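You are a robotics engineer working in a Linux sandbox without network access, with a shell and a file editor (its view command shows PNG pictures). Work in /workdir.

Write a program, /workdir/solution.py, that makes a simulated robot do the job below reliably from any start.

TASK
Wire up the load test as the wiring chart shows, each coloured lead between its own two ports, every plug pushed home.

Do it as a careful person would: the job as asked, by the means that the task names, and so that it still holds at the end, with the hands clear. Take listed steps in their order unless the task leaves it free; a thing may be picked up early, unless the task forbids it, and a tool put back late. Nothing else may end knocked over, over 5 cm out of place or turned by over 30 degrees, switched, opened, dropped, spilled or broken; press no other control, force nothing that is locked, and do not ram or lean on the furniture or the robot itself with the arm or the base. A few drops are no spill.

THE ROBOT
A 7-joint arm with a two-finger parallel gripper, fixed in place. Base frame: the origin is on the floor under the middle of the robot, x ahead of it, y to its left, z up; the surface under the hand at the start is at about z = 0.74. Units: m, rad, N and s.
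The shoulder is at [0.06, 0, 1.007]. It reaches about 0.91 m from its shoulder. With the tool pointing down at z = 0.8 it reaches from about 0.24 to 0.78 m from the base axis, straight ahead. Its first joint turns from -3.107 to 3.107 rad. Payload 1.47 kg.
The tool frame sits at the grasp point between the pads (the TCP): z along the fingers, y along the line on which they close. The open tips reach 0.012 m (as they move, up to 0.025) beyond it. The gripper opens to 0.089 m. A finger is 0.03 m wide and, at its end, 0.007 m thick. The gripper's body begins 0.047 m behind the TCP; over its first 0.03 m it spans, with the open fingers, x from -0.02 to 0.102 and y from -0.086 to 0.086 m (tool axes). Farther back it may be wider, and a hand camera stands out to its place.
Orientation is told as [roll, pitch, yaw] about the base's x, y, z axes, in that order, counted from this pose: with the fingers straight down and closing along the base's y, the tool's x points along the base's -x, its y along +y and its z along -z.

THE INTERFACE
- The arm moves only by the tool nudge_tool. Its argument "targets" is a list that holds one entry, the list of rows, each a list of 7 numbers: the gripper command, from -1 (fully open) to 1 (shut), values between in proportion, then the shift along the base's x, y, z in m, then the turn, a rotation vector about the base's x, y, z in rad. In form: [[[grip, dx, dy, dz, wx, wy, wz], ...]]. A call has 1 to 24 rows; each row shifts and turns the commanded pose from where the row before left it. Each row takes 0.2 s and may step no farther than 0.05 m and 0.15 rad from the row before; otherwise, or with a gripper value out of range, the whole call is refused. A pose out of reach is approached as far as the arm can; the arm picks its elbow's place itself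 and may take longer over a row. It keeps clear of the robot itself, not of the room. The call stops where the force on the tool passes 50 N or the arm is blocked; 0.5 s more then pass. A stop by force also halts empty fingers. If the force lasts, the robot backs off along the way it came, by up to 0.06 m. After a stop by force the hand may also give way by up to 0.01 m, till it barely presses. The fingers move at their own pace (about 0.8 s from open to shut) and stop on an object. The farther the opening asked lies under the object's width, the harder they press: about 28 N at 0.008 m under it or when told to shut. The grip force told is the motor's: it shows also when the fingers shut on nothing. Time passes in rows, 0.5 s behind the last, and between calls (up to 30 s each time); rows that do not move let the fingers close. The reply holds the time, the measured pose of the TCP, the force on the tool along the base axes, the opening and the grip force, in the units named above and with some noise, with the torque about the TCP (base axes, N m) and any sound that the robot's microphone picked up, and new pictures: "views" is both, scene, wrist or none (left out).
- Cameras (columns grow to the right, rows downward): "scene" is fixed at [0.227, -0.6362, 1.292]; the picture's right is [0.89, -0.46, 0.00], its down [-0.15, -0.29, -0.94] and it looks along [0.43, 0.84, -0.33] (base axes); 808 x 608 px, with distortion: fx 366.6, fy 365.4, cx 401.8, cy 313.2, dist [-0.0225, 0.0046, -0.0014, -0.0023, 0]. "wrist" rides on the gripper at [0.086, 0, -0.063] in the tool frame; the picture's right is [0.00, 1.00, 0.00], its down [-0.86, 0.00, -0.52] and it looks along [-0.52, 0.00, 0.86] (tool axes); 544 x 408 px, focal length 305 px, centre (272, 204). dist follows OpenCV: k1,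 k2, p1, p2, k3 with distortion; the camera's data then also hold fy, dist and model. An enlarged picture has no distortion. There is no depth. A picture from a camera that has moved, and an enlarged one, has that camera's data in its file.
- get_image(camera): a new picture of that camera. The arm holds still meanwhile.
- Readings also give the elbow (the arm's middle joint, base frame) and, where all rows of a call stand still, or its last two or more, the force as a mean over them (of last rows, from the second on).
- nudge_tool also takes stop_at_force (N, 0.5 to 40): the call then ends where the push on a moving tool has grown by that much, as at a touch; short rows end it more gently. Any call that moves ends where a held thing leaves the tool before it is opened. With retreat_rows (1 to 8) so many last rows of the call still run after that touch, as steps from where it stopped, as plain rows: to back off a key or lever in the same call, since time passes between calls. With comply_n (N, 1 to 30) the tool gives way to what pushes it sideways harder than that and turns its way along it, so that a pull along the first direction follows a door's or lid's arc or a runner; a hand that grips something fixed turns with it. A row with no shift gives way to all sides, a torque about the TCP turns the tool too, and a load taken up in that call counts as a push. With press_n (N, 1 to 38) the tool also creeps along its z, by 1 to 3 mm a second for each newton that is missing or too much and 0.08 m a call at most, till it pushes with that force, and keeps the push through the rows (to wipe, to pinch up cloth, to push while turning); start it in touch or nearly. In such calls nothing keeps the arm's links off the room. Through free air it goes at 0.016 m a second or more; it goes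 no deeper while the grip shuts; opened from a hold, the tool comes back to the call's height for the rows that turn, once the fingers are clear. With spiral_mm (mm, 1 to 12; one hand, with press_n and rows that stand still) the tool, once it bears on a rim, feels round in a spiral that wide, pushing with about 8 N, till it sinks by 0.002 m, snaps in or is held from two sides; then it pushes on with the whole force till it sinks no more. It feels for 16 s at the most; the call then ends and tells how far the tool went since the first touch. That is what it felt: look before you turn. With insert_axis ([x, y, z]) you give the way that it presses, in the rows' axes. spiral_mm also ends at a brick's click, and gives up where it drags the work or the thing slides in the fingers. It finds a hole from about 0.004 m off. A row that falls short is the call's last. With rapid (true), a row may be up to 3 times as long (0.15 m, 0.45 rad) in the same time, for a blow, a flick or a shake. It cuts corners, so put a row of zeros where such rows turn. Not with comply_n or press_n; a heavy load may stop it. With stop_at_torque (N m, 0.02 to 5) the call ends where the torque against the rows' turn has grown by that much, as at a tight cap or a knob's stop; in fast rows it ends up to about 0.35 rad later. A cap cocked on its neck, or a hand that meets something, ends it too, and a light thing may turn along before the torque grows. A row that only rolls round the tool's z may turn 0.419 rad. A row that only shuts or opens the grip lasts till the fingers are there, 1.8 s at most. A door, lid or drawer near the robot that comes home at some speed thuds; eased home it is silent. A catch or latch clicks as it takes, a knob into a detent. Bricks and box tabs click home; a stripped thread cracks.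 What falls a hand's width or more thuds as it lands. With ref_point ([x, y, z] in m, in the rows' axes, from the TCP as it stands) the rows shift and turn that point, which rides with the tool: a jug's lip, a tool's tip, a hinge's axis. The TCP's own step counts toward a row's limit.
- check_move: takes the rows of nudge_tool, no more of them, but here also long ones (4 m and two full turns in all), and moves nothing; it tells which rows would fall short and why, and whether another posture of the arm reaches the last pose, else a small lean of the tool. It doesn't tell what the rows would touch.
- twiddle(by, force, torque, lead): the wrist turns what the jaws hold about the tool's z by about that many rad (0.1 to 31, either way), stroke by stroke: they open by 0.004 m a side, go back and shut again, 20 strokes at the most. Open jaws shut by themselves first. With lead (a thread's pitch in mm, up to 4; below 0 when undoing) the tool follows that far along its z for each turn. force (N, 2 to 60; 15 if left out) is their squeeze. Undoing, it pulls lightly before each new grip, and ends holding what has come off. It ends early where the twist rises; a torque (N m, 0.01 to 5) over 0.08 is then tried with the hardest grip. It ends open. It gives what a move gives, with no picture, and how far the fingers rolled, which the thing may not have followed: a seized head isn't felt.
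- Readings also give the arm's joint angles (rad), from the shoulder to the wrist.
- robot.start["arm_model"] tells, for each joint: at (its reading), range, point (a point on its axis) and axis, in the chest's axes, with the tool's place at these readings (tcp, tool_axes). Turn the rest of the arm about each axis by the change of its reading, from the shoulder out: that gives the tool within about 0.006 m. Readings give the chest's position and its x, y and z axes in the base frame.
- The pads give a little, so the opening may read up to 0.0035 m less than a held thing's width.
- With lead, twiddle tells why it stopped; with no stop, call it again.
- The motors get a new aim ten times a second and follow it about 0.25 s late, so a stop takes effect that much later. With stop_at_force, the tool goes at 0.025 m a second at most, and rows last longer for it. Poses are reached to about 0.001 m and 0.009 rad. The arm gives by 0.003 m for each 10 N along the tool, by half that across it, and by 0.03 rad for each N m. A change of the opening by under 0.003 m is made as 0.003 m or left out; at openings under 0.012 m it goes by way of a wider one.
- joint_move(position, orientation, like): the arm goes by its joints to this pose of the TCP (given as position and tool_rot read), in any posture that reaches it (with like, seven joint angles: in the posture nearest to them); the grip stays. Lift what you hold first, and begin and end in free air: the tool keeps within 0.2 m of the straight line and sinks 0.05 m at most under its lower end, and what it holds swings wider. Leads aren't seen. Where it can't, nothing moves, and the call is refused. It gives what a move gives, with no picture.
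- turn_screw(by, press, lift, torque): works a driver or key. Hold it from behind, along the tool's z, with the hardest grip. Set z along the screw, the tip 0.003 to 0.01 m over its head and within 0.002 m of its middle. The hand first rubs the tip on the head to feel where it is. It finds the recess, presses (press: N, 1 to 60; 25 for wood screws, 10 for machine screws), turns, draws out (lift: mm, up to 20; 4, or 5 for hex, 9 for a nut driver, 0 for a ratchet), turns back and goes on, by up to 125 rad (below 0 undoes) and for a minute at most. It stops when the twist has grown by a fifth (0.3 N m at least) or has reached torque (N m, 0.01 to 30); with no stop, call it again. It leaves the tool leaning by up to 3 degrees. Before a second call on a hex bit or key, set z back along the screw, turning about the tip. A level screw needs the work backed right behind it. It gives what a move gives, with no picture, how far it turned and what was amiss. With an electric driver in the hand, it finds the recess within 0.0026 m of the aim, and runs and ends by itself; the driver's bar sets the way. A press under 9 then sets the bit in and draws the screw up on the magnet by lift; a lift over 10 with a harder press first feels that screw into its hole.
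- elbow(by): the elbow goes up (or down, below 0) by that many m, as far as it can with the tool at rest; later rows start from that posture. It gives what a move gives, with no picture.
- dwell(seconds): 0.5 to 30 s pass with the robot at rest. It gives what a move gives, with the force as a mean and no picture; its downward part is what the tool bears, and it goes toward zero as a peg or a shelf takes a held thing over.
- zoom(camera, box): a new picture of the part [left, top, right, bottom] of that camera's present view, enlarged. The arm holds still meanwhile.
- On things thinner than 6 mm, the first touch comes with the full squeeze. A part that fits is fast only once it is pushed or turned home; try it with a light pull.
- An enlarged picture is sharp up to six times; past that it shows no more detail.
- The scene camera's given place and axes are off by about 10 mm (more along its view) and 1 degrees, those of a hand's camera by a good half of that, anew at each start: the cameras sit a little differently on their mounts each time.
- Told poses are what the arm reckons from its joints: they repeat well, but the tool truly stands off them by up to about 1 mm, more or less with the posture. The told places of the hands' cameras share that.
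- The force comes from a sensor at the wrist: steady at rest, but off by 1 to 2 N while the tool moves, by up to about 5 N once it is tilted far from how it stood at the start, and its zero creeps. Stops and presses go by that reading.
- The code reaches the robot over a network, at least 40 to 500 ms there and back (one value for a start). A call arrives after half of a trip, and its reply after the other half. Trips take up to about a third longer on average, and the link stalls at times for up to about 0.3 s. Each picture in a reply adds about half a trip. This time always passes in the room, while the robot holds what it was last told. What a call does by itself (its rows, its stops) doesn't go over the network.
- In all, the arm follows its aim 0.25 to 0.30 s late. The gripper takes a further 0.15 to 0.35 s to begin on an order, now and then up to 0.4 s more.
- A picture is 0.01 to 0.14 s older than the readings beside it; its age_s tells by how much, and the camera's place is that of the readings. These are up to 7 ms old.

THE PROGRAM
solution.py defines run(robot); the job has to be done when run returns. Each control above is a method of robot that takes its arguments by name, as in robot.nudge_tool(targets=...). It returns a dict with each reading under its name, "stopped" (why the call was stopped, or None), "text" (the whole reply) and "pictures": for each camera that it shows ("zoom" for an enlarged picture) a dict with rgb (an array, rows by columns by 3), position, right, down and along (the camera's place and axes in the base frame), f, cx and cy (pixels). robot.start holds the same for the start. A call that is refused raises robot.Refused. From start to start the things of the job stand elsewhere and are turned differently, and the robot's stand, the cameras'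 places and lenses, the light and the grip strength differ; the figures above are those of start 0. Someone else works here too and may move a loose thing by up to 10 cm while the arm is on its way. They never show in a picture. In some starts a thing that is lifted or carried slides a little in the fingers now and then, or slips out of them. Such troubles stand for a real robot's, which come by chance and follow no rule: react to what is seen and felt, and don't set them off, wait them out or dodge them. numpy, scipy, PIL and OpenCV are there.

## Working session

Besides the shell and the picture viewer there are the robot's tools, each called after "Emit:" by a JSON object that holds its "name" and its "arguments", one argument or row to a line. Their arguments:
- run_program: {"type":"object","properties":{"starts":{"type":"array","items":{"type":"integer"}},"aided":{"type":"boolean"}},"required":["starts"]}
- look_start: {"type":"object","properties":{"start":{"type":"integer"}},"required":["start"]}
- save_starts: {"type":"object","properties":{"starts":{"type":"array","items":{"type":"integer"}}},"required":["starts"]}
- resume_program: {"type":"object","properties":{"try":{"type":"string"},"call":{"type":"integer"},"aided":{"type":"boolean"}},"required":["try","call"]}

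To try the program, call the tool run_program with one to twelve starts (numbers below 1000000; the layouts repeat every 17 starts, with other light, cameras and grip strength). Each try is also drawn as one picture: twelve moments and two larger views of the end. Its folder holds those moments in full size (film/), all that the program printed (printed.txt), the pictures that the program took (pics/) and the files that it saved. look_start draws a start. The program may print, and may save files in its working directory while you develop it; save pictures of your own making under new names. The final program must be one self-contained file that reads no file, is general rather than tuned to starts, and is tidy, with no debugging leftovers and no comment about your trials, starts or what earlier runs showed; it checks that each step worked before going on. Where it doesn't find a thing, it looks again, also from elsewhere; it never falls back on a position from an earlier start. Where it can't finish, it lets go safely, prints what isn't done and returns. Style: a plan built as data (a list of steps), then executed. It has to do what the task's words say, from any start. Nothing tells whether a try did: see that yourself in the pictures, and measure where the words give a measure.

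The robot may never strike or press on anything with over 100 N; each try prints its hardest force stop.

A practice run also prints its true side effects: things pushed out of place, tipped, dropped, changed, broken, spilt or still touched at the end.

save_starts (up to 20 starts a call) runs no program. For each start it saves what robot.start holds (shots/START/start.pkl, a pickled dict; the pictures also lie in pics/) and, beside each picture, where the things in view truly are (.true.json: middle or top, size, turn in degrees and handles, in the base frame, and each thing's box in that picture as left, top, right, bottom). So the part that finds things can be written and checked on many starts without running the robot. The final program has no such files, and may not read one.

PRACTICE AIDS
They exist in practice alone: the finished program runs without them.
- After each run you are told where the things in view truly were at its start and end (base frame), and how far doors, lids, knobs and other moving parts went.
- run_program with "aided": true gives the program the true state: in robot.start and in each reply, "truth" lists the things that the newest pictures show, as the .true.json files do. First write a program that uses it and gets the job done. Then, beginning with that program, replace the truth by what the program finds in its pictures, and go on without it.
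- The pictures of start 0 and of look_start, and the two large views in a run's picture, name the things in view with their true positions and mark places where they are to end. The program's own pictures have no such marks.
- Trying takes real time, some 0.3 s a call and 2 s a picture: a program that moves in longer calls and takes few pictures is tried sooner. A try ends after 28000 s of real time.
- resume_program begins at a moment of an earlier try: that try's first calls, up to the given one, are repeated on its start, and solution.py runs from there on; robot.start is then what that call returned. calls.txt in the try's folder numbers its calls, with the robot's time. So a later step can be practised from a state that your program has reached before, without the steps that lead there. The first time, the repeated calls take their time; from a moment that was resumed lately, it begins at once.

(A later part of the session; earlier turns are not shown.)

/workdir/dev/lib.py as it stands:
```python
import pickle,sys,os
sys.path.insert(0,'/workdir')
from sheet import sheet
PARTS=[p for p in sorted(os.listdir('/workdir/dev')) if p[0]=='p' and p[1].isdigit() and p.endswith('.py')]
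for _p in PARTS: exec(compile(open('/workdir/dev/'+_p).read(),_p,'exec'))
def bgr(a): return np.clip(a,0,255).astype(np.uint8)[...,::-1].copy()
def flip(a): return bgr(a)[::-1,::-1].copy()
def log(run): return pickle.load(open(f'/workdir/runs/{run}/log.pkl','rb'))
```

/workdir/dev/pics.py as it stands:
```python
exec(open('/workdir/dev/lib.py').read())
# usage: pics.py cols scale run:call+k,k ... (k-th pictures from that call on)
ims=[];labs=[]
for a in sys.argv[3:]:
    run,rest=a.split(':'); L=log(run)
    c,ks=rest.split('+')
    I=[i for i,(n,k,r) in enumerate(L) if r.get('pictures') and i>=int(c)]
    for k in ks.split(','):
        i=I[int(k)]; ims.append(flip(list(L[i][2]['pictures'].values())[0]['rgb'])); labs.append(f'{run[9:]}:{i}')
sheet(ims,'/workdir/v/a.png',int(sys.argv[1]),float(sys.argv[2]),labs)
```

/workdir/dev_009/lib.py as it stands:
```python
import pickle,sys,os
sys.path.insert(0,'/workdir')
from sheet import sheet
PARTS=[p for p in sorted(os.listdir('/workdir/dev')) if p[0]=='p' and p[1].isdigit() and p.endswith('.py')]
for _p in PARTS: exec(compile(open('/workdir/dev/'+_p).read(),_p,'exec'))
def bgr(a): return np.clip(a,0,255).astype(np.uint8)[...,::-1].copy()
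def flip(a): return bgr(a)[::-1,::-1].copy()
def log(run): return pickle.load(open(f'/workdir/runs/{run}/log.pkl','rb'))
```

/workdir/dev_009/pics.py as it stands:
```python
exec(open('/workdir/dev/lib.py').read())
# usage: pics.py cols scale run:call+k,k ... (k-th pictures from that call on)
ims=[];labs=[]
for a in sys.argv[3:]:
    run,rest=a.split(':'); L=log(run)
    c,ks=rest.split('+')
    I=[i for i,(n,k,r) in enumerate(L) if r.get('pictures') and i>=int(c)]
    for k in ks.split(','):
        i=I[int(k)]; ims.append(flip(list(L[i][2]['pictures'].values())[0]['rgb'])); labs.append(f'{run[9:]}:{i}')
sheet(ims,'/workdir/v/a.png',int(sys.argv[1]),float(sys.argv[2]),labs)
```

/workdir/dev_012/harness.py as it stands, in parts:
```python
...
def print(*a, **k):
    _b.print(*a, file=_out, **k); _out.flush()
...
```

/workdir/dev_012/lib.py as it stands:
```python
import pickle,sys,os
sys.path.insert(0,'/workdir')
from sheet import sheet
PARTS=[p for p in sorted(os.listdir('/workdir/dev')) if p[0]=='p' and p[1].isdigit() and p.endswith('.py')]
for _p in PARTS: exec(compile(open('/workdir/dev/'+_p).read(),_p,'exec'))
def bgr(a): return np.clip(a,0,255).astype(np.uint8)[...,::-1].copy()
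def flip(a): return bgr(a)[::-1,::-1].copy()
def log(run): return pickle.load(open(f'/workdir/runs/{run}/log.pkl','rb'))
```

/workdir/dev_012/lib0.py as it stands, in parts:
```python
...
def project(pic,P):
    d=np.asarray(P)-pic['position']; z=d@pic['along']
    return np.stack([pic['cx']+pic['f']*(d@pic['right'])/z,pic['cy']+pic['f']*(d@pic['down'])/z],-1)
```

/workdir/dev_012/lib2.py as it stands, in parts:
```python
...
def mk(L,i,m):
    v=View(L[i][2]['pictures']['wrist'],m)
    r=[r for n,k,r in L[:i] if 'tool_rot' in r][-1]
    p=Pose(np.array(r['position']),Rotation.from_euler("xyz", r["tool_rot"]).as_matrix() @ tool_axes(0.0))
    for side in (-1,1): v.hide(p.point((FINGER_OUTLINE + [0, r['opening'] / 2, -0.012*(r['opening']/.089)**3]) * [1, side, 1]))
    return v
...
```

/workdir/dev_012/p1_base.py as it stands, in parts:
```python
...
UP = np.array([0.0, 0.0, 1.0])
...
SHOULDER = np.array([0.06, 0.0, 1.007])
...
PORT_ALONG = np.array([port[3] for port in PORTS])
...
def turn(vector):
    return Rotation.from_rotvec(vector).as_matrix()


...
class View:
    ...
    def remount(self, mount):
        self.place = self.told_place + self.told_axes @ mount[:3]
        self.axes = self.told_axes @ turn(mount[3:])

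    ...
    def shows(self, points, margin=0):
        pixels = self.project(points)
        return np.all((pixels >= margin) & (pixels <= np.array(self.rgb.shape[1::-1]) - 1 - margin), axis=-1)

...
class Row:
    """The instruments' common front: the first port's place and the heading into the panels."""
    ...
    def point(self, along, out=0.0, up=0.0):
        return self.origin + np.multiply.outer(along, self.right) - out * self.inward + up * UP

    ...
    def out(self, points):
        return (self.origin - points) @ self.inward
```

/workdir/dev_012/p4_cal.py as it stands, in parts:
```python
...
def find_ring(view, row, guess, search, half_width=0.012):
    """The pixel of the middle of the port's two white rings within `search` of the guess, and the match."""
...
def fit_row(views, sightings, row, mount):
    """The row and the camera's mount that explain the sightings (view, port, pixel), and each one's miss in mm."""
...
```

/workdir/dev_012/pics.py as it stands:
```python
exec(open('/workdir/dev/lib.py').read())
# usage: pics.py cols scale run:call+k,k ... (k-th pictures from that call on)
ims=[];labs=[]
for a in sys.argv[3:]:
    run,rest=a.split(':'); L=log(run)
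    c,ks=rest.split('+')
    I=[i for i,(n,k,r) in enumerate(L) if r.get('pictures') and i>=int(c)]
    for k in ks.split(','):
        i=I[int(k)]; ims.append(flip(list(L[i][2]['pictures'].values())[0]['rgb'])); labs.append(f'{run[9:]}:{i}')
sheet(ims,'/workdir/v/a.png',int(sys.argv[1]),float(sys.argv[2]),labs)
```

View /workdir/v/a.png

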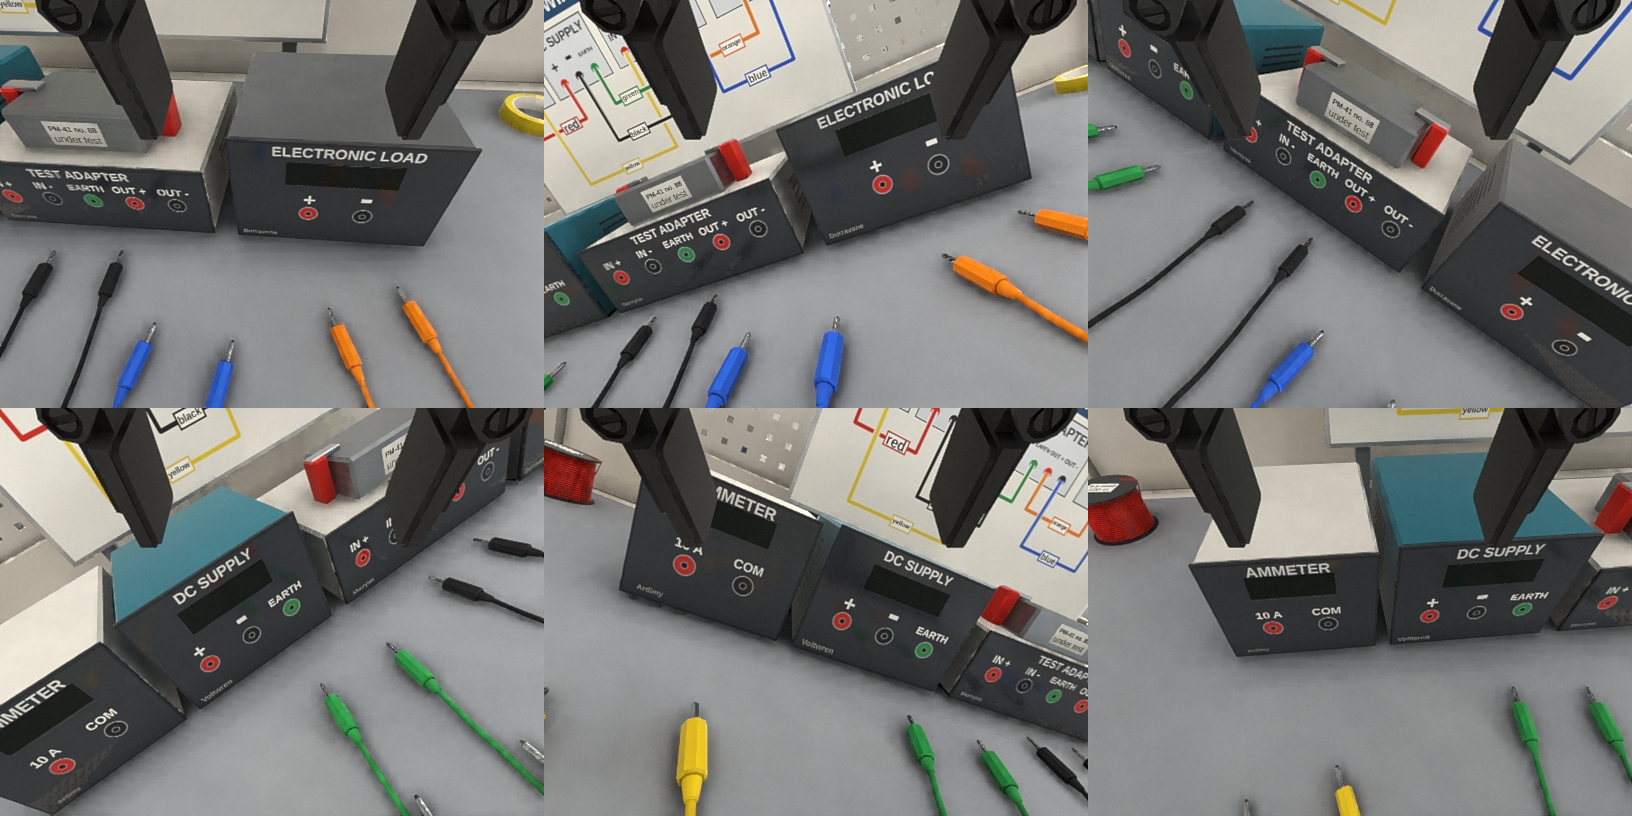

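```bash
cd /workdir; cat > dev/t21.py <<'EOF'
exec(open('/workdir/dev/lib2.py').read())
def data(s):
    L=log(f'012_start{s}'); E=pickle.load(open(f'/workdir/runs/012_start{s}/events.pkl','rb')); e=E[0][2]; row=Row(e['origin'],e['yaw'])
    I=[i for i,(n,k,r) in enumerate(L) if n=='get_image' and i<E[0][1]]
    V=[mk(L,i,e['mount']) for i in I]; V=[v for v in V if v.place[2]<1.06 and row.out(v.place)<.3][-12:]
    S=[]
    for v in V:
        for p,pl in enumerate(row.point(PORT_ALONG)):
            if v.shows(pl,12) and np.linalg.norm(pl-v.place)<.45:
                px,m=find_ring(v,row,pl,.005)
                if m>.6: S.append((v,p,px))
    return V,S,row,e['mount']
D={s:data(s) for s in (18,19,21,23,24,25,27,28,29,30,31,32)}
for s,(V,S,row,m) in D.items():
    r2,m2,miss=fit_row(V,S,row,m)
    print(s,len(V),len(S),'yaw %.4f -> %.4f'%(row.yaw,r2.yaw),np.round(m2*1e3,1),'rms %.2f'%np.sqrt((miss**2).mean()),end=' | ')
    F=[v.f for v in V]
    for name in ('f','k1','c','all'):
        def res(x):
            ports=Row(x[6:9],x[9]).point(PORT_ALONG); out=[]
            for v in V: v.remount(x[:6])
            for v,p,px in S:
                u=(v.project(ports[p])-v.centre)/v.f
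                u=u*(1+(x[10] if name in('f','all') else 0)+(x[11]*(u@u) if name in('k1','all') else 0))+(x[12:14] if name in('c','all') else 0)
                out.append((u-(px-v.centre)/v.f)*np.linalg.norm(ports[p]-v.place)*1e3)
            return np.concatenate(out+[x[10:]*1])
        r=least_squares(res,np.r_[m2,r2.origin,r2.yaw,0,0,0,0],x_scale=.001)
        print(name,'%.2f'%np.sqrt(2*(r.fun**2).mean()),np.round(r.x[10:],3) if name=='all' else np.round(r.x[10],3) if name=='f' else '','%.4f'%r.x[9] if name in('all','f') else '',end=' ')
    print()
EOF
python dev/t21.py
```

```text
18 6 41 yaw 0.7860 -> 0.7860 [ 6.5 -7.4 -9.4 -0.9 -7.4 -4.8] rms 0.61 | f 0.55 0.014 0.7861 k1 0.59   c 0.53   all 0.50 [ 0.012 -0.001  0.011 -0.003] 0.7865 
19 6 36 yaw 0.7876 -> 0.7876 [ 1.7  0.3 24.9 -5.3  8.2 -8.2] rms 0.42 | f 0.39 0.007 0.7874 k1 0.40   c 0.33   all 0.31 [ 0.002  0.004  0.005 -0.017] 0.7878 
21 6 36 yaw 0.7863 -> 0.7863 [-5.6 -4.7 10.6  9.9 -4.3 14.3] rms 0.14 | f 0.13 0.002 0.7863 k1 0.13   c 0.13   all 0.13 [ 0.001  0.001 -0.002 -0.   ] 0.7862 
23 6 37 yaw 0.0016 -> 0.0016 [-8.  -3.3  5.5 -9.6  8.6 -1.5] rms 0.38 | f 0.37 0.003 0.0017 k1 0.37   c 0.37   all 0.36 [ 0.007 -0.003  0.002  0.002] 0.0016 
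24 6 41 yaw 0.7889 -> 0.7890 [ 1.   3.7 -7.2  1.9  4.  -7.6] rms 0.74 | f 0.68 0.009 0.7890 k1 0.69   c 0.58   all 0.55 [ 0.015 -0.001  0.018  0.01 ] 0.7896 
25 6 38 yaw 0.0004 -> 0.0003 [ 4.  -0.2 -3.8 -0.4  4.  -5.8] rms 0.15 | f 0.15 0.001 0.0003 k1 0.15   c 0.15   all 0.15 [ 0.002 -0.001  0.001  0.   ] 0.0004 
27 6 39 yaw 0.0020 -> 0.0020 [ 6.5  2.7 -0.3 -2.1  5.  -1.3] rms 0.26 | f 0.25 -0.005 0.0021 k1 0.25   c 0.23   all 0.19 [-0.01   0.002 -0.004 -0.008] 0.0020 
28 6 36 yaw 0.7875 -> 0.7875 [-0.9  4.8 -3.1 -9.8 11.5  1.2] rms 0.49 | f 0.45 0.007 0.7873 k1 0.44   c 0.44   all 0.39 [ 0.002  0.008 -0.004 -0.01 ] 0.7873 
29 12 84 yaw 0.7783 -> 0.7782 [  2.1   0.1 -19.4   3.1   8.    4.6] rms 1.38 | f 1.32 -0.007 0.7777 k1 1.32   c 1.29   all 1.28 [-0.006  0.001 -0.011  0.001] 0.7773 
30 6 38 yaw 0.0005 -> 0.0007 [-0.5  3.2 -1.9 -8.5 -2.   5.5] rms 0.19 | f 0.16 0.006 0.0006 k1 0.18   c 0.17   all 0.15 [ 0.005 -0.     0.    -0.003] 0.0006 
31 6 37 yaw 0.0002 -> 0.0002 [-4.5 -4.7  5.8  7.8  7.7  1.2] rms 0.37 | f 0.34 -0.005 0.0000 k1 0.35   c 0.35   all 0.33 [-0.008  0.002 -0.002 -0.004] -0.0000 
32 6 38 yaw 0.7845 -> 0.7845 [-2.7  1.7  1.2 -2.6  3.2  3.8] rms 0.39 | f 0.37 0.002 0.7847 k1 0.37   c 0.37   all 0.37 [ 0.     0.001 -0.003 -0.001] 0.7847 
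```

```bash
cd /workdir; cat > dev/t22.py <<'EOF'
exec(open('/workdir/dev/t21.py').read().split('for s,(V,S,row,m)')[0])
G=np.array([0,0,1,1,1,2,2,2,2,2,3,3])
for s,(V,S,row,m) in D.items():
    print(s,end=' ')
    for name in ('slope','scale','inst','tilt'):
        def res(x):
            R=Row(x[6:9],x[9]); ports=R.point(PORT_ALONG*(1+(x[10] if name=='scale' else 0))); out=[]
            if name=='slope': ports=ports+np.outer(PORT_ALONG,UP)*x[10]
            if name=='inst': ports=ports+x[10:22].reshape(4,3)[G]@[R.right,R.inward,UP]
            for v in V: v.remount(x[:6])
            if name=='tilt':
                T=turn([x[10],x[11],0])
                for v in V: v.place=SHOULDER+T@(v.place-SHOULDER); v.axes=T@v.axes
            for v,p,px in S:
                out.append((v.project(ports[p])-px)/v.f*np.linalg.norm(ports[p]-v.place)*1e3)
            return np.concatenate(out+[x[10:]*10])
        r=least_squares(res,np.r_[m,row.origin,row.yaw,np.zeros(12)],x_scale=.001)
        print(name,'%.2f'%np.sqrt(2*(r.fun**2).sum()/2/len(S)),np.round(r.x[10:22 if name=='inst' else 12 if name=='tilt' else 11]*1e3,1).tolist(),'%.4f'%r.x[9],end=' | ')
    print()
EOF
python dev/t22.py; python - <<'EOF'
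import pickle
for s in (29,24,27,18):
    L=pickle.load(open(f'/workdir/runs/012_start{s}/log.pkl','rb')); st=L[0][2]; print(s,st['chest position'],st['chest axes'])
EOF
cat runs/012_start29/printed.txt | cut -c1-300 | head -40
```

```text
18 slope 0.58 [1.1] 0.7853 | scale 0.56 [-1.2] 0.7860 | inst 0.51 [0.2, 0.6, -0.3, 0.1, 0.1, -0.0, -0.2, -0.4, 0.2, -0.1, -0.4, 0.1] 0.7876 | tilt 0.58 [0.8, 0.8] 0.7853 | 
19 slope 0.39 [0.9] 0.7865 | scale 0.31 [-1.5] 0.7873 | inst 0.28 [0.5, -0.0, 0.0, 0.3, 0.3, -0.3, -0.2, -0.1, -0.1, -0.5, -0.2, 0.4] 0.7873 | tilt 0.39 [0.6, 0.6] 0.7865 | 
21 slope 0.13 [-0.3] 0.7865 | scale 0.13 [0.3] 0.7863 | inst 0.12 [-0.1, 0.1, -0.0, -0.1, -0.1, 0.1, 0.1, -0.0, -0.0, 0.1, 0.0, -0.1] 0.7865 | tilt 0.13 [-0.2, -0.2] 0.7865 | 
23 slope 0.36 [1.0] 0.0008 | scale 0.32 [-1.2] 0.0017 | inst 0.28 [0.2, 0.2, -0.4, 0.1, -0.2, 0.0, -0.2, -0.1, 0.2, -0.1, 0.1, 0.1] 0.0012 | tilt 0.36 [1.0, 0.0] 0.0008 | 
24 slope 0.44 [3.6] 0.7866 | scale 0.71 [-0.1] 0.7889 | inst 0.34 [0.1, 1.4, -1.1, -0.2, 0.5, -0.1, -0.2, -0.4, 0.3, 0.3, -1.5, 0.9] 0.7922 | tilt 0.44 [2.6, 2.6] 0.7866 | 
25 slope 0.14 [0.4] 0.0000 | scale 0.14 [0.3] 0.0004 | inst 0.11 [-0.2, 0.3, -0.3, 0.0, 0.0, 0.0, 0.0, -0.2, 0.1, 0.2, -0.1, 0.1] 0.0004 | tilt 0.14 [0.4, -0.0] 0.0000 | 
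27 slope 0.26 [-0.3] 0.0023 | scale 0.23 [0.7] 0.0021 | inst 0.19 [-0.1, -0.0, 0.2, -0.1, 0.0, -0.0, 0.0, 0.0, -0.2, 0.2, -0.0, 0.0] 0.0024 | tilt 0.26 [-0.3, -0.0] 0.0023 | 
28 slope 0.46 [0.8] 0.7867 | scale 0.44 [-0.9] 0.7873 | inst 0.41 [0.2, 0.4, -0.1, 0.3, 0.7, -0.4, -0.1, -0.5, 0.2, -0.3, -0.6, 0.3] 0.7885 | tilt 0.46 [0.5, 0.5] 0.7867 | 
29 slope 0.85 [-7.2] 0.7826 | scale 1.33 [1.0] 0.7777 | inst 0.81 [-0.5, -0.8, 2.1, 0.4, 0.2, 0.2, 0.3, 0.1, -0.7, -0.2, 0.6, -1.7] 0.7788 | tilt 0.86 [-5.1, -5.1] 0.7826 | 
30 slope 0.19 [0.1] 0.0006 | scale 0.16 [-0.6] 0.0006 | inst 0.14 [0.2, -0.0, 0.0, 0.1, 0.1, -0.1, -0.1, -0.2, 0.1, -0.1, 0.1, -0.0] 0.0008 | tilt 0.19 [0.1, 0.0] 0.0006 | 
31 slope 0.32 [-1.2] 0.0010 | scale 0.34 [0.7] 0.0000 | inst 0.29 [-0.1, -0.4, 0.4, -0.2, -0.3, 0.2, 0.0, 0.1, -0.0, 0.3, 0.5, -0.6] -0.0003 | tilt 0.32 [-1.2, -0.0] 0.0010 | 
32 slope 0.38 [-0.4] 0.7850 | scale 0.37 [-0.6] 0.7847 | inst 0.36 [0.3, 0.0, 0.1, 0.0, -0.0, 0.1, -0.1, 0.1, -0.2, -0.2, -0.1, -0.0] 0.7851 | tilt 0.38 [-0.3, -0.3] 0.7850 | 
29 [0.0, -0.0001, 1.0069] [[1.0, 0.0004, 0.0], [-0.0004, 1.0, 0.0], [0.0, 0.0, 1.0]]
24 [0.0002, 0.0003, 1.007] [[1.0, 0.0, 0.0], [0.0, 1.0, 0.0], [0.0, 0.0, 1.0]]
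27 [-0.0002, 0.0, 1.0069] [[1.0, -0.0002, 0.0], [0.0002, 1.0, 0.0], [0.0, 0.0, 1.0]]
18 [-0.0001, 0.0003, 1.007] [[1.0, 0.0004, 0.0], [-0.0004, 1.0, 0.0], [0.0, 0.0, 1.0]]
```

```bash
cd /workdir; cat > dev/t23.py <<'EOF'
exec(open('/workdir/dev/lib2.py').read())
def data(s):
    L=log(f'012_start{s}'); E=pickle.load(open(f'/workdir/runs/012_start{s}/events.pkl','rb')); e=E[0][2]; row=Row(e['origin'],e['yaw'])
    I=[i for i,(n,k,r) in enumerate(L) if n=='get_image' and i<E[0][1]]
    V=[]
    for i in I:
        v=mk(L,i,e['mount']); v.q=np.array([r for n,k,r in L[:i] if 'tool_rot' in r][-1]['joint angles']); V.append(v)
    V=[v for v in V if v.place[2]<1.06 and row.out(v.place)<.3][-12:][:6]
    S=[]
    for v in V:
        for p,pl in enumerate(row.point(PORT_ALONG)):
            if v.shows(pl,12) and np.linalg.norm(pl-v.place)<.45:
                px,m=find_ring(v,row,pl,.005)
                if m>.6: S.append((v,p,px))
    return V,S,row,e['mount'],L[0][2]
for s in (18,19,21,23,24,25,27,28,29,30,31,32):
    V,S,row,m,st=data(s); print(s,'%.4f z%.4f'%(row.yaw,row.origin[2]),end=' | ')
    am=st['arm_model']
    if s==18: print(am)
    for name in ('side','view'):
        def res(x):
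            R=Row(x[6:9],x[9]); ports=R.point(PORT_ALONG); out=[]
            for k,v in enumerate(V):
                v.remount(x[:6]+(np.r_[0,0,0,x[10:13]]*np.sign(v.q[6]) if name=='side' else np.r_[0,0,0,x[10+3*k:13+3*k]]))
            for v,p,px in S:
                out.append((v.project(ports[p])-px)/v.f*np.linalg.norm(ports[p]-v.place)*1e3)
            return np.concatenate(out+[x[10:]*.2/.004,x[:3]/.03,x[3:6]/.05])
        r=least_squares(res,np.r_[m,row.origin,row.yaw,np.zeros(3 if name=='side' else 18)],x_scale=.001)
        print(name,'%.2f'%np.sqrt((r.fun**2).sum()/len(S)),np.round(r.x[10:13]*1e3,1).tolist(),'%.4f z%.4f'%(r.x[9],r.x[8]),np.round((r.x[:3]-m[:3])*1e3,1),end=' | ')
    print()
EOF
python dev/t23.py
```

```text
18 0.7860 z0.7869 | {'at': [0.991, -0.3255, 0.01326, 1.84115, 0.00436, 1.6256, -2.13855], 'range': [[-3.05433, 3.05433], [-2.02458, 2.05949], [-3.05433, 3.05433], [-0.05236, 3.15905], [-3.05433, 3.05433], [-1.65806, 3.10669], [-3.05433, 3.05433]], 'point': [[0.06, 0.0, 0.0], [0.06, 0.0, 0.0], [0.0087, -0.0784, 0.2776], [0.0353, -0.0364, 0.2944], [0.2164, 0.2486, 0.3907], [0.2164, 0.2486, 0.3907], [0.2573, 0.3128, 0.2937]], 'axis': [[0.0, 0.0, 1.0], [-0.8366, 0.5479, 0.0], [-0.1752, -0.2675, 0.9475], [-0.8434, 0.5373, -0.0043], [0.5363, 0.8422, 0.0552], [-0.8435, 0.5371, 0.0002], [0.0001, 0.0004, -1.0]], 'slides': [False, False, False, False, False, False, False], 'tcp': [0.2573, 0.3129, 0.1439], 'tool_axes': [[-1.0, -0.0008, -0.0001], [-0.0008, 1.0, 0.0004], [0.0001, 0.0004, -1.0]]}
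side 0.55 [-1.2, -0.6, 0.3] 0.7878 z0.7869 [-0.   0.1  0. ] | view 0.12 [-4.1, 0.3, 0.7] 0.7862 z0.7855 [-1.2 -0.2  0.7] | 
19 0.7876 z0.7867 | side 0.30 [0.5, -1.0, 1.9] 0.7867 z0.7868 [0.  1.5 0.5] | view 0.16 [0.3, -0.1, -1.1] 0.7869 z0.7875 [-0.6  0.9 -1.3] | 
21 0.7863 z0.7874 | side 0.17 [-0.0, 0.1, -0.0] 0.7863 z0.7875 [ 0.  -0.  -0.1] | view 0.12 [0.7, -0.6, 0.1] 0.7868 z0.7871 [0.3 0.4 0.4] | 
23 0.0016 z0.7876 | side 0.27 [1.2, -0.9, -0.1] -0.0001 z0.7874 [0.1 0.6 0.5] | view 0.13 [-0.1, 0.2, -1.1] 0.0005 z0.7868 [-0.9  0.8 -0.5] | 
24 0.7889 z0.7876 | side 0.58 [2.2, -0.0, -1.2] 0.7854 z0.7875 [-0.1 -0.  -0.1] | view 0.20 [-8.0, -0.5, 1.9] 0.7826 z0.7871 [-0.3 -0.1  0.7] | 
25 0.0004 z0.7874 | side 0.14 [0.2, 0.3, 0.0] -0.0000 z0.7874 [ 0.1 -0.1 -0.1] | view 0.09 [-1.5, -0.1, -0.1] -0.0001 z0.7870 [ 0.3 -0.2  1. ] | 
27 0.0020 z0.7863 | side 0.16 [0.5, 0.6, 1.0] 0.0012 z0.7865 [ 0.  -0.  -0.3] | view 0.08 [0.4, -0.9, -0.7] 0.0025 z0.7865 [ 0.1 -0.4 -0.3] | 
28 0.7875 z0.7863 | side 0.36 [1.7, -0.8, 0.1] 0.7844 z0.7863 [0.3 0.9 0.4] | view 0.08 [-0.7, -0.7, 0.5] 0.7862 z0.7863 [ 0.4 -0.2 -0.5] | 
29 0.7783 z0.7887 | side 0.68 [-8.0, 0.6, 1.0] 0.7892 z0.7878 [ 0.8 -1.2  1. ] | view 0.27 [10.6, -1.0, -0.2] 0.7918 z0.7883 [-2.3 -0.9  0.9] | 
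30 0.0005 z0.7874 | side 0.15 [0.4, -0.4, 0.4] 0.0000 z0.7874 [0.  0.2 0.2] | view 0.07 [-0.5, 0.1, 0.4] 0.0001 z0.7871 [ 0.   0.3 -0. ] | 
31 0.0002 z0.7868 | side 0.32 [0.3, 0.8, 0.3] -0.0004 z0.7869 [ 0.1 -0.2 -0.2] | view 0.14 [-1.8, 0.1, 0.4] 0.0008 z0.7859 [ 0.3 -0.2  0.6] | 
32 0.7845 z0.7861 | side 0.32 [-0.9, -0.6, -0.2] 0.7862 z0.7859 [-0.2 -0.1  0.4] | view 0.11 [-0.8, -0.1, 0.6] 0.7861 z0.7862 [-1.4 -0.1  0.5] | 
```

```bash
cd /workdir; f() { awk -v a=$2 -v b=$3 '{ if (match($0,/^ +\[([0-9]+)\]/)) {n=substr($0,RSTART,RLENGTH); gsub(/[^0-9]/,"",n); n+=0}; if (n>=a && n<=b) print }' runs/$1/out.txt | cut -c1-${4:-330}; }; f 012_start19 475 480; f 012_start28 125 130;  f 012_start32 258 263; f 012_start32 458 463; python - <<'EOF'
import pickle
for s,c in ((19,475),(28,125),(32,258),(32,458)):
    L=pickle.load(open(f'/workdir/runs/012_start{s}/log.pkl','rb'))
    for i in range(c,c+7):
        n,k,r=L[i]
        if n=='check_move': print(s,i,str(r)[:700])
        elif 'joint angles' in r: print(s,i,n,r['joint angles'])
EOF
```

```text
   [475] t=738.8 joint  {'position': [0.38815310360114214, 0.1480389833690372, 1.007], 'orientation': [0.0, -0.1499999999999999, 0.8737913986723651], 'like': [0.42379139867236515, -0.3, 0.0, 2.2, 0.0, 1.0, 2.7]} -> [0.3888, 0.1478, 1.0074] [-0.004, -0.15, 0.874] F[0.3, -0.1, 0.5] o0.0888 g0.1 q7=2.525 ez=1.2869 
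   [476] t=740.7 nudge [ 160.    72.7 -166. ]  -> [0.4911, 0.1939, 0.9068] [0.005, -0.143, 0.48] F[0.2, -0.1, 0.4] o0.0201 g0.0 q7=3.061 ez=1.2999  out of reach, approached as far as the arm can: row 4 (row 4: joint 7 at its end (1 is at the shoulder); short by 0.006 m and 0.017 rad)
   [477] t=741.6 nudge [0. 0. 0.]  -> [0.4911, 0.1939, 0.9069] [0.005, -0.145, 0.48] F[0.1, -0.1, 0.4] o0.0201 g0.1 q7=3.061 ez=1.2999  mean force: [0.1, -0.06, 0.4]
   [478] t=743.4 nudge [ 0.  0. 30.] {'stop_at_force': 7.0} -> [0.4908, 0.1939, 0.9368] [0.005, -0.145, 0.48] F[0.1, -0.2, 0.2] o0.0201 g0.1 q7=3.047 ez=1.3021 
TROUBLE (x) the arm cannot take the plug from where it lies
   [479] t=745.8 nudge [135.6 -76.7  57.3]  -> [0.6264, 0.1182, 0.9939] [-0.003, 0.103, 0.791] F[0.3, -0.1, 0.4] o0.0884 g0.0 q7=2.658 ez=1.2479 
   [480] get_image  
   [125] t=219.9 joint  {'position': [0.27054551804226223, 0.29201127518011255, 1.007], 'orientation': [0.0, -0.1499999999999999, 0.4961028564284624], 'like': [0.9461028564284625, -0.3, 0.0, 2.2, 0.0, 1.0, -2.7]} -> [0.2705, 0.2919, 1.0076] [0.0, -0.15, 0.496] F[-0.4, 0.1, 0.1] o0.0888 g0.0 q7=-2.595 ez=1.2889 
   [126] t=223.3 nudge [  88.4  122.6 -166.7]  -> [0.3591, 0.4148, 0.8397] [0.002, -0.138, 1.061] F[0.1, 0.2, 0.0] o0.0204 g0.1 q7=-2.524 ez=1.171 
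   [127] check_move  would fall short: row 4, 5 (row 4: joint 1 at its end (1 is at the shoulder); short by 0.127 m and 0.227 rad; another posture of the arm reaches the last pose)
   [128] t=224.5 nudge [0. 0. 0.]  -> [0.3592, 0.4146, 0.8403] [0.002, -0.142, 1.059] F[-0.3, 0.1, -0.1] o0.0204 g0.0 q7=-2.522 ez=1.172  mean force: [-0.27, 0.23, -0.02]
   [129] t=226.5 nudge [ 0.  0. 30.] {'stop_at_force': 7.0} -> [0.3588, 0.4146, 0.8705] [0.002, -0.142, 1.059] F[-0.2, 0.2, 0.0] o0.0204 g0.1 q7=-2.55 ez=1.181 
TROUBLE (x) the arm cannot take the plug from where it lies
   [130] t=230.5 nudge [ 213.8 -326.2  123.1]  -> [0.5726, 0.0892, 0.994] [-0.002, 0.105, 0.368] F[-0.1, 0.6, 0.3] o0.0888 g0.1 q7=-2.786 ez=1.198 
   [258] t=414.6 joint  {'position': [0.09295338791090507, 0.35848859706438835, 1.007], 'orientation': [0.0, -0.1499999999999999, 1.929130821181312], 'like': [1.4791308211813123, -0.3, 0.0, 2.2, 0.0, 1.0, 2.7]} -> [0.0922, 0.359, 1.0076] [0.002, -0.148, 1.928] F[0.5, 0.5, -0.2] o0.0884 g0.1 q7=2.604 ez=1.289 
   [259] t=416.4 nudge [  11.5  116.7 -166.8]  -> [0.104, 0.4749, 0.8403] [0.004, -0.141, 2.41] F[0.4, 0.5, -0.1] o0.0199 g0.0 q7=2.026 ez=1.2881 
   [260] check_move  would fall short: row 4, 5 (row 4: the arm would meet the robot's body; short by 0.01 m and 0.262 rad; another posture of the arm reaches the last pose)
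   [261] t=418.0 nudge [0. 0. 0.]  -> [0.1039, 0.4748, 0.8408] [0.002, -0.141, 2.41] F[0.3, 0.5, -0.1] o0.0199 g0.0 q7=2.026 ez=1.2881  mean force: [0.3, 0.52, -0.05]
   [262] t=419.8 nudge [ 0.  0. 30.] {'stop_at_force': 7.0} -> [0.1046, 0.4751, 0.8708] [0.002, -0.141, 2.41] F[0.4, 0.5, -0.3] o0.0199 g0.0 q7=2.044 ez=1.2931 
TROUBLE (x) the arm cannot take the plug from where it lies
   [263] t=423.6 nudge [-10.5 159.4 122.7]  -> [0.096, 0.6341, 0.9932] [-0.002, 0.103, 1.314] F[-0.1, 0.2, -0.1] o0.0888 g0.0 q7=3.056 ez=1.1569 
   [458] t=734.5 joint  {'position': [0.11750945466954996, 0.3553767896523505, 1.007], 'orientation': [-1.1102230246251565e-16, -0.1499999999999999, 1.860360465941949], 'like': [1.410360465941949, -0.3, 0.0, 2.2, 0.0, 1.0, 2.7]} -> [0.1175, 0.3558, 1.0077] [0.002, -0.148, 1.864] F[0.7, 0.7, -0.2] o0.0888 g0.1 q7=2.601 ez=1.2892 
   [459] t=736.2 nudge [  12.5   76.6 -166.9]  -> [0.1303, 0.4317, 0.8402] [0.0, -0.14, 2.18] F[0.8, 0.2, -0.9] o0.0199 g0.0 q7=2.196 ez=1.298 
   [460] check_move  would fall short: row 4, 5 (row 4: the arm would meet the robot's body; short by 0.016 m and 0.244 rad; another posture of the arm reaches the last pose)
   [461] t=737.1 nudge [0. 0. 0.]  -> [0.1303, 0.4321, 0.8404] [-0.002, -0.14, 2.176] F[0.5, 0.5, -0.2] o0.0199 g0.1 q7=2.201 ez=1.298  mean force: [0.6, 0.54, -0.17]
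   [462] t=739.7 nudge [ 0.  0. 30.] {'stop_at_force': 7.0} -> [0.1303, 0.4317, 0.8698] [0.0, -0.14, 2.176] F[0.6, 0.4, -0.4] o0.0199 g0.2 q7=2.218 ez=1.3009 
   [463] t=740.4 nudge [0.  0.  0.2]  -> [0.1302, 0.4318, 0.87] [-0.002, -0.14, 2.176] F[0.7, 0.4, -0.4] o0.0199 g0.2 q7=2.218 ez=1.3009 
TROUBLE (x) the arm cannot take the plug from where it lies
19 475 joint_move [0.166, -0.515, 0.185, 2.431, 0.185, 1.094, 2.525]
19 476 nudge_tool [0.068, -0.009, 0.349, 2.278, 0.024, 0.731, 3.061]
19 477 nudge_tool [0.068, -0.01, 0.349, 2.278, 0.024, 0.731, 3.061]
19 478 nudge_tool [0.068, -0.058, 0.346, 2.234, 0.045, 0.819, 3.047]
19 479 nudge_tool [0.037, 0.452, 0.26, 1.36, -0.169, 1.433, 2.658]
19 481 nudge_tool [0.232, 0.496, 0.358, 1.306, -0.192, 1.48, 2.944]
28 125 joint_move [1.037, -0.508, -0.042, 2.433, -0.105, 1.084, -2.595]
28 126 nudge_tool [2.829, -0.953, -1.698, 2.098, -1.15, 1.065, -2.524]
28 127 {'stopped': None, 'text': 'would fall short: row 4, 5 (row 4: joint 1 at its end (1 is at the shoulder); short by 0.127 m and 0.227 rad; another posture of the arm reaches the last pose)', 'would fall short': 'row 4, 5 (row 4: joint 1 at its end (1 is at the shoulder); short by 0.127 m and 0.227 rad; another posture of the arm reaches the last pose)', 'pictures': {}}
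28 128 nudge_tool [2.826, -0.951, -1.696, 2.1, -1.15, 1.063, -2.522]
28 129 nudge_tool [2.798, -0.925, -1.627, 2.082, -1.091, 1.112, -2.55]
28 130 nudge_tool [2.279, -0.86, -1.566, 1.587, -0.826, 1.665, -2.786]
32 258 joint_move [1.405, -0.503, 0.03, 2.429, 0.098, 1.086, 2.604]
32 259 nudge_tool [1.422, 0.162, 0.021, 2.262, 0.19, 0.648, 2.026]
32 260 {'stopped': None, 'text': "would fall short: row 4, 5 (row 4: the arm would meet the robot's body; short by 0.01 m and 0.262 rad; another posture of the arm reaches the last pose)", 'would fall short': "row 4, 5 (row 4: the arm would meet the robot's body; short by 0.01 m and 0.262 rad; another posture of the arm reaches the last pose)", 'pictures': {}}
32 261 nudge_tool [1.422, 0.161, 0.021, 2.264, 0.19, 0.646, 2.026]
32 262 nudge_tool [1.415, 0.103, 0.021, 2.238, 0.175, 0.73, 2.044]
32 263 nudge_tool [1.92, 0.946, -1.044, 0.822, 0.771, 1.773, 3.056]
32 458 joint_move [1.34, -0.503, 0.026, 2.429, 0.096, 1.087, 2.601]
32 459 nudge_tool [1.354, 0.04, 0.026, 2.428, 0.18, 0.583, 2.196]
32 460 {'stopped': None, 'text': "would fall short: row 4, 5 (row 4: the arm would meet the robot's body; short by 0.016 m and 0.244 rad; another posture of the arm reaches the last pose)", 'would fall short': "row 4, 5 (row 4: the arm would meet the robot's body; short by 0.016 m and 0.244 rad; another posture of the arm reaches the last pose)", 'pictures': {}}
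32 461 nudge_tool [1.354, 0.04, 0.026, 2.426, 0.178, 0.583, 2.201]
32 462 nudge_tool [1.346, -0.026, 0.03, 2.403, 0.161, 0.674, 2.218]
32 463 nudge_tool [1.346, -0.026, 0.03, 2.403, 0.161, 0.674, 2.218]
32 464 nudge_tool [1.92, 0.941, -1.038, 0.822, 0.768, 1.773, 3.061]
```

```bash
cd /workdir; f() { awk -v a=$2 -v b=$3 '{ if (match($0,/^ +\[([0-9]+)\]/)) {n=substr($0,RSTART,RLENGTH); gsub(/[^0-9]/,"",n); n+=0}; if (n>=a && n<=b) print }' runs/$1/out.txt | cut -c1-${4:-330}; }; f 012_start30 352 378 210; python dev/pics.py 3 1 012_start30:348+1,2,3,4,5 012_start30:604+0
```

```text
   [352] t=700.0 nudge [-12.4 -58.6 -20.6]  -> [0.4533, 0.2202, 0.8221] [0.006, -0.14, -0.217] F[0.6, 0.2, -0.8] o0.02 g0.0 q7=-2.271 ez=1.2917 
   [353] get_image  
>> measure [192.0, 141.7, 0.0] yaw -12 misfit 0.02 moved 0.7
   [354] t=704.0 nudge [  0.5  -0.1 -49. ] {'stop_at_force': 7.0} -> [0.4546, 0.2209, 0.7737] [-0.003, -0.141, -0.217] F[1.7, 0.1, 1.9] o0.02 g0.1 q7=-2.251 ez=1.2779 
   [355] t=705.8 nudge [-0.8 -0.8 -9.6] {'stop_at_force': 4.0} -> [0.4539, 0.2188, 0.771] [-0.005, -0.143, -0.209] F[0.9, -0.6, 2.1] o0.0204 g0.7 q7=-2.258 ez=1.2771 stopped in row 4: the force on the tool chan
   [356] t=707.0 nudge [0.  0.  0.5]  -> [0.4538, 0.2193, 0.7715] [-0.003, -0.143, -0.209] F[1.7, -0.8, 1.8] o0.02 g1.1 q7=-2.257 ez=1.2771 
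>> touch 3.9
   [357] t=708.6 nudge [0. 0. 0.]  -> [0.4541, 0.2198, 0.7725] [-0.003, -0.143, -0.208] F[0.7, -0.6, 1.8] o0.0116 g27.4 q7=-2.258 ez=1.2779  mean force: [0.59, -0.39, 1.5]
   [358] t=709.8 nudge [0. 0. 0.]  -> [0.4541, 0.2198, 0.7725] [-0.003, -0.143, -0.208] F[0.9, -0.3, 2.0] o0.0116 g28.2 q7=-2.258 ez=1.2779  mean force: [0.87, -0.35, 1.84]
>> grasped dz 3.9 tip [-38.2, 0.0, 30.0] tilt 8.2 open 0.0116
   [359] t=713.9 nudge [ 0.   0.  74.2] {'stop_at_force': 7.0} -> [0.4538, 0.2199, 0.8446] [-0.003, -0.141, -0.208] F[0.7, 0.3, -0.8] o0.0116 g28.3 q7=-2.269 ez=1.2961 
   [360] t=719.7 nudge [ 11.9 117.1   9.3] {'stop_at_force': 7.0} -> [0.4653, 0.3381, 0.8545] [-0.009, 0.074, -0.084] F[0.3, 0.0, -0.5] o0.0116 g27.8 q7=-2.421 ez=1.262 
   [361] t=723.8 nudge [ 7.4 73.2  5.8] {'stop_at_force': 7.0} -> [0.4734, 0.4111, 0.8606] [0.004, 0.203, 0.0] F[0.2, -0.3, -1.1] o0.0116 g28.0 q7=-2.47 ez=1.22 
   [362] zoom [183, 238, 364, 374] 
>> inspect 2 [2.1, -1.4, -0.3] -0.9
   [363] t=729.2 nudge [ 75.2   0.6 -48.2] {'stop_at_force': 7.0} -> [0.5489, 0.4112, 0.8108] [-0.002, -0.128, -0.002] F[-0.1, 0.0, -0.8] o0.0112 g28.1 q7=-2.375 ez=1.2031 
   [364] zoom [181, 267, 362, 403] 
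>> port r 0.0 u -0.4 match 0.77
   [365] t=731.4 nudge [9.7 0.4 1.2] {'stop_at_force': 7.0} -> [0.5581, 0.4119, 0.8126] [-0.002, -0.128, -0.002] F[0.4, -0.2, -1.4] o0.0112 g28.6 q7=-2.4 ez=1.1971 
   [366] t=732.6 nudge [ 3.5 -0.3 -0.6] {'stop_at_force': 7.0} -> [0.5624, 0.411, 0.8115] [0.002, -0.118, -0.003] F[0.2, 0.0, -0.8] o0.0112 g27.6 q7=-2.412 ez=1.1949 
   [367] t=734.1 nudge [0. 0. 0.]  -> [0.5621, 0.4111, 0.8116] [0.002, -0.118, -0.002] F[0.3, -0.1, -0.6] o0.0112 g28.0 q7=-2.412 ez=1.1951  mean force: [0.17, -0.06, -0.74]
>> push d -2.8 r 0.6 u -0.8  F 0.0 r 0.0 u 0.0 
   [368] t=735.8 nudge [2.5 0.  0. ]  -> [0.5642, 0.411, 0.8113] [0.002, -0.118, -0.002] F[0.0, 0.0, -0.5] o0.0112 g27.6 q7=-2.416 ez=1.1931  mean force: [-0.1, 0.07, -0.45]
>> push d -0.7 r 0.7 u -1.1  F 0.3 r -0.1 u 0.3 
   [369] t=737.4 nudge [2.5 0.  0.1]  -> [0.5668, 0.4116, 0.8119] [0.002, -0.118, -0.003] F[-0.9, -1.0, -0.5] o0.0112 g27.7 q7=-2.417 ez=1.1911  mean force: [-0.62, -0.98, -0.61]
>> push d 1.9 r 0.1 u -0.5  F 0.8 r 0.9 u 0.1 
   [370] t=739.0 nudge [ 2.5 -0.2  0. ]  -> [0.5685, 0.4114, 0.8118] [0.001, -0.117, 0.0] F[-2.3, 0.3, -1.1] o0.0108 g27.9 q7=-2.423 ez=1.19  mean force: [-2.19, 0.08, -0.95]
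>> push d 3.6 r 0.2 u -0.6  F 2.4 r -0.1 u -0.2 
   [371] t=740.3 nudge [ 2.5  0.  -0. ]  -> [0.5728, 0.4108, 0.8128] [0.002, -0.124, 0.002] F[-0.6, -0.6, 2.2] o0.0 g22.1 q7=-2.428 ez=1.189 stopped in row 3: the held thing left the tool; the commanded pose is
>> push d 8.1 r 0.7 u 0.7  F 1.7 r 0.9 u 3.2 
   [372] t=741.8 nudge [0. 0. 0.]  -> [0.5728, 0.4107, 0.8131] [0.004, -0.124, 0.004] F[0.2, 0.5, 0.6] o0.0 g22.7 q7=-2.429 ez=1.1901  mean force: [0.21, 0.47, 0.55]
>> pushed False 3.6
   [373] t=743.6 nudge [-20.  -0.   0.] {'stop_at_force': 7.0} -> [0.5527, 0.4112, 0.8131] [0.004, -0.124, 0.004] F[0.0, -0.3, -0.9] o0.0 g22.2 q7=-2.402 ez=1.2012 
   [374] t=745.2 nudge [0. 0. 0.]  -> [0.5531, 0.4111, 0.8133] [0.004, -0.124, 0.004] F[-0.1, -0.1, -0.8] o0.008 g0.1 q7=-2.402 ez=1.2012  mean force: [-0.03, -0.21, -0.77]
   [375] t=747.7 nudge [-3. -0. 30.] {'stop_at_force': 7.0} -> [0.5504, 0.411, 0.8428] [0.005, -0.124, 0.004] F[0.1, -0.1, -0.8] o0.008 g0.1 q7=-2.398 ez=1.213 
   [376] t=749.2 nudge [-8.9 -0.  27.2]  -> [0.5405, 0.4107, 0.8701] [0.004, -0.124, 0.004] F[0.0, 0.3, -0.4] o0.008 g0.1 q7=-2.388 ez=1.226 
TROUBLE (x) the plug is not in the jaws
   [377] t=752.1 nudge [-57.5  39.5 124.7]  -> [0.4834, 0.4504, 0.9947] [0.002, 0.106, 0.002] F[0.3, 0.1, -0.4] o0.0888 g0.0 q7=-2.36 ez=1.2181 
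   [378] get_image  
```

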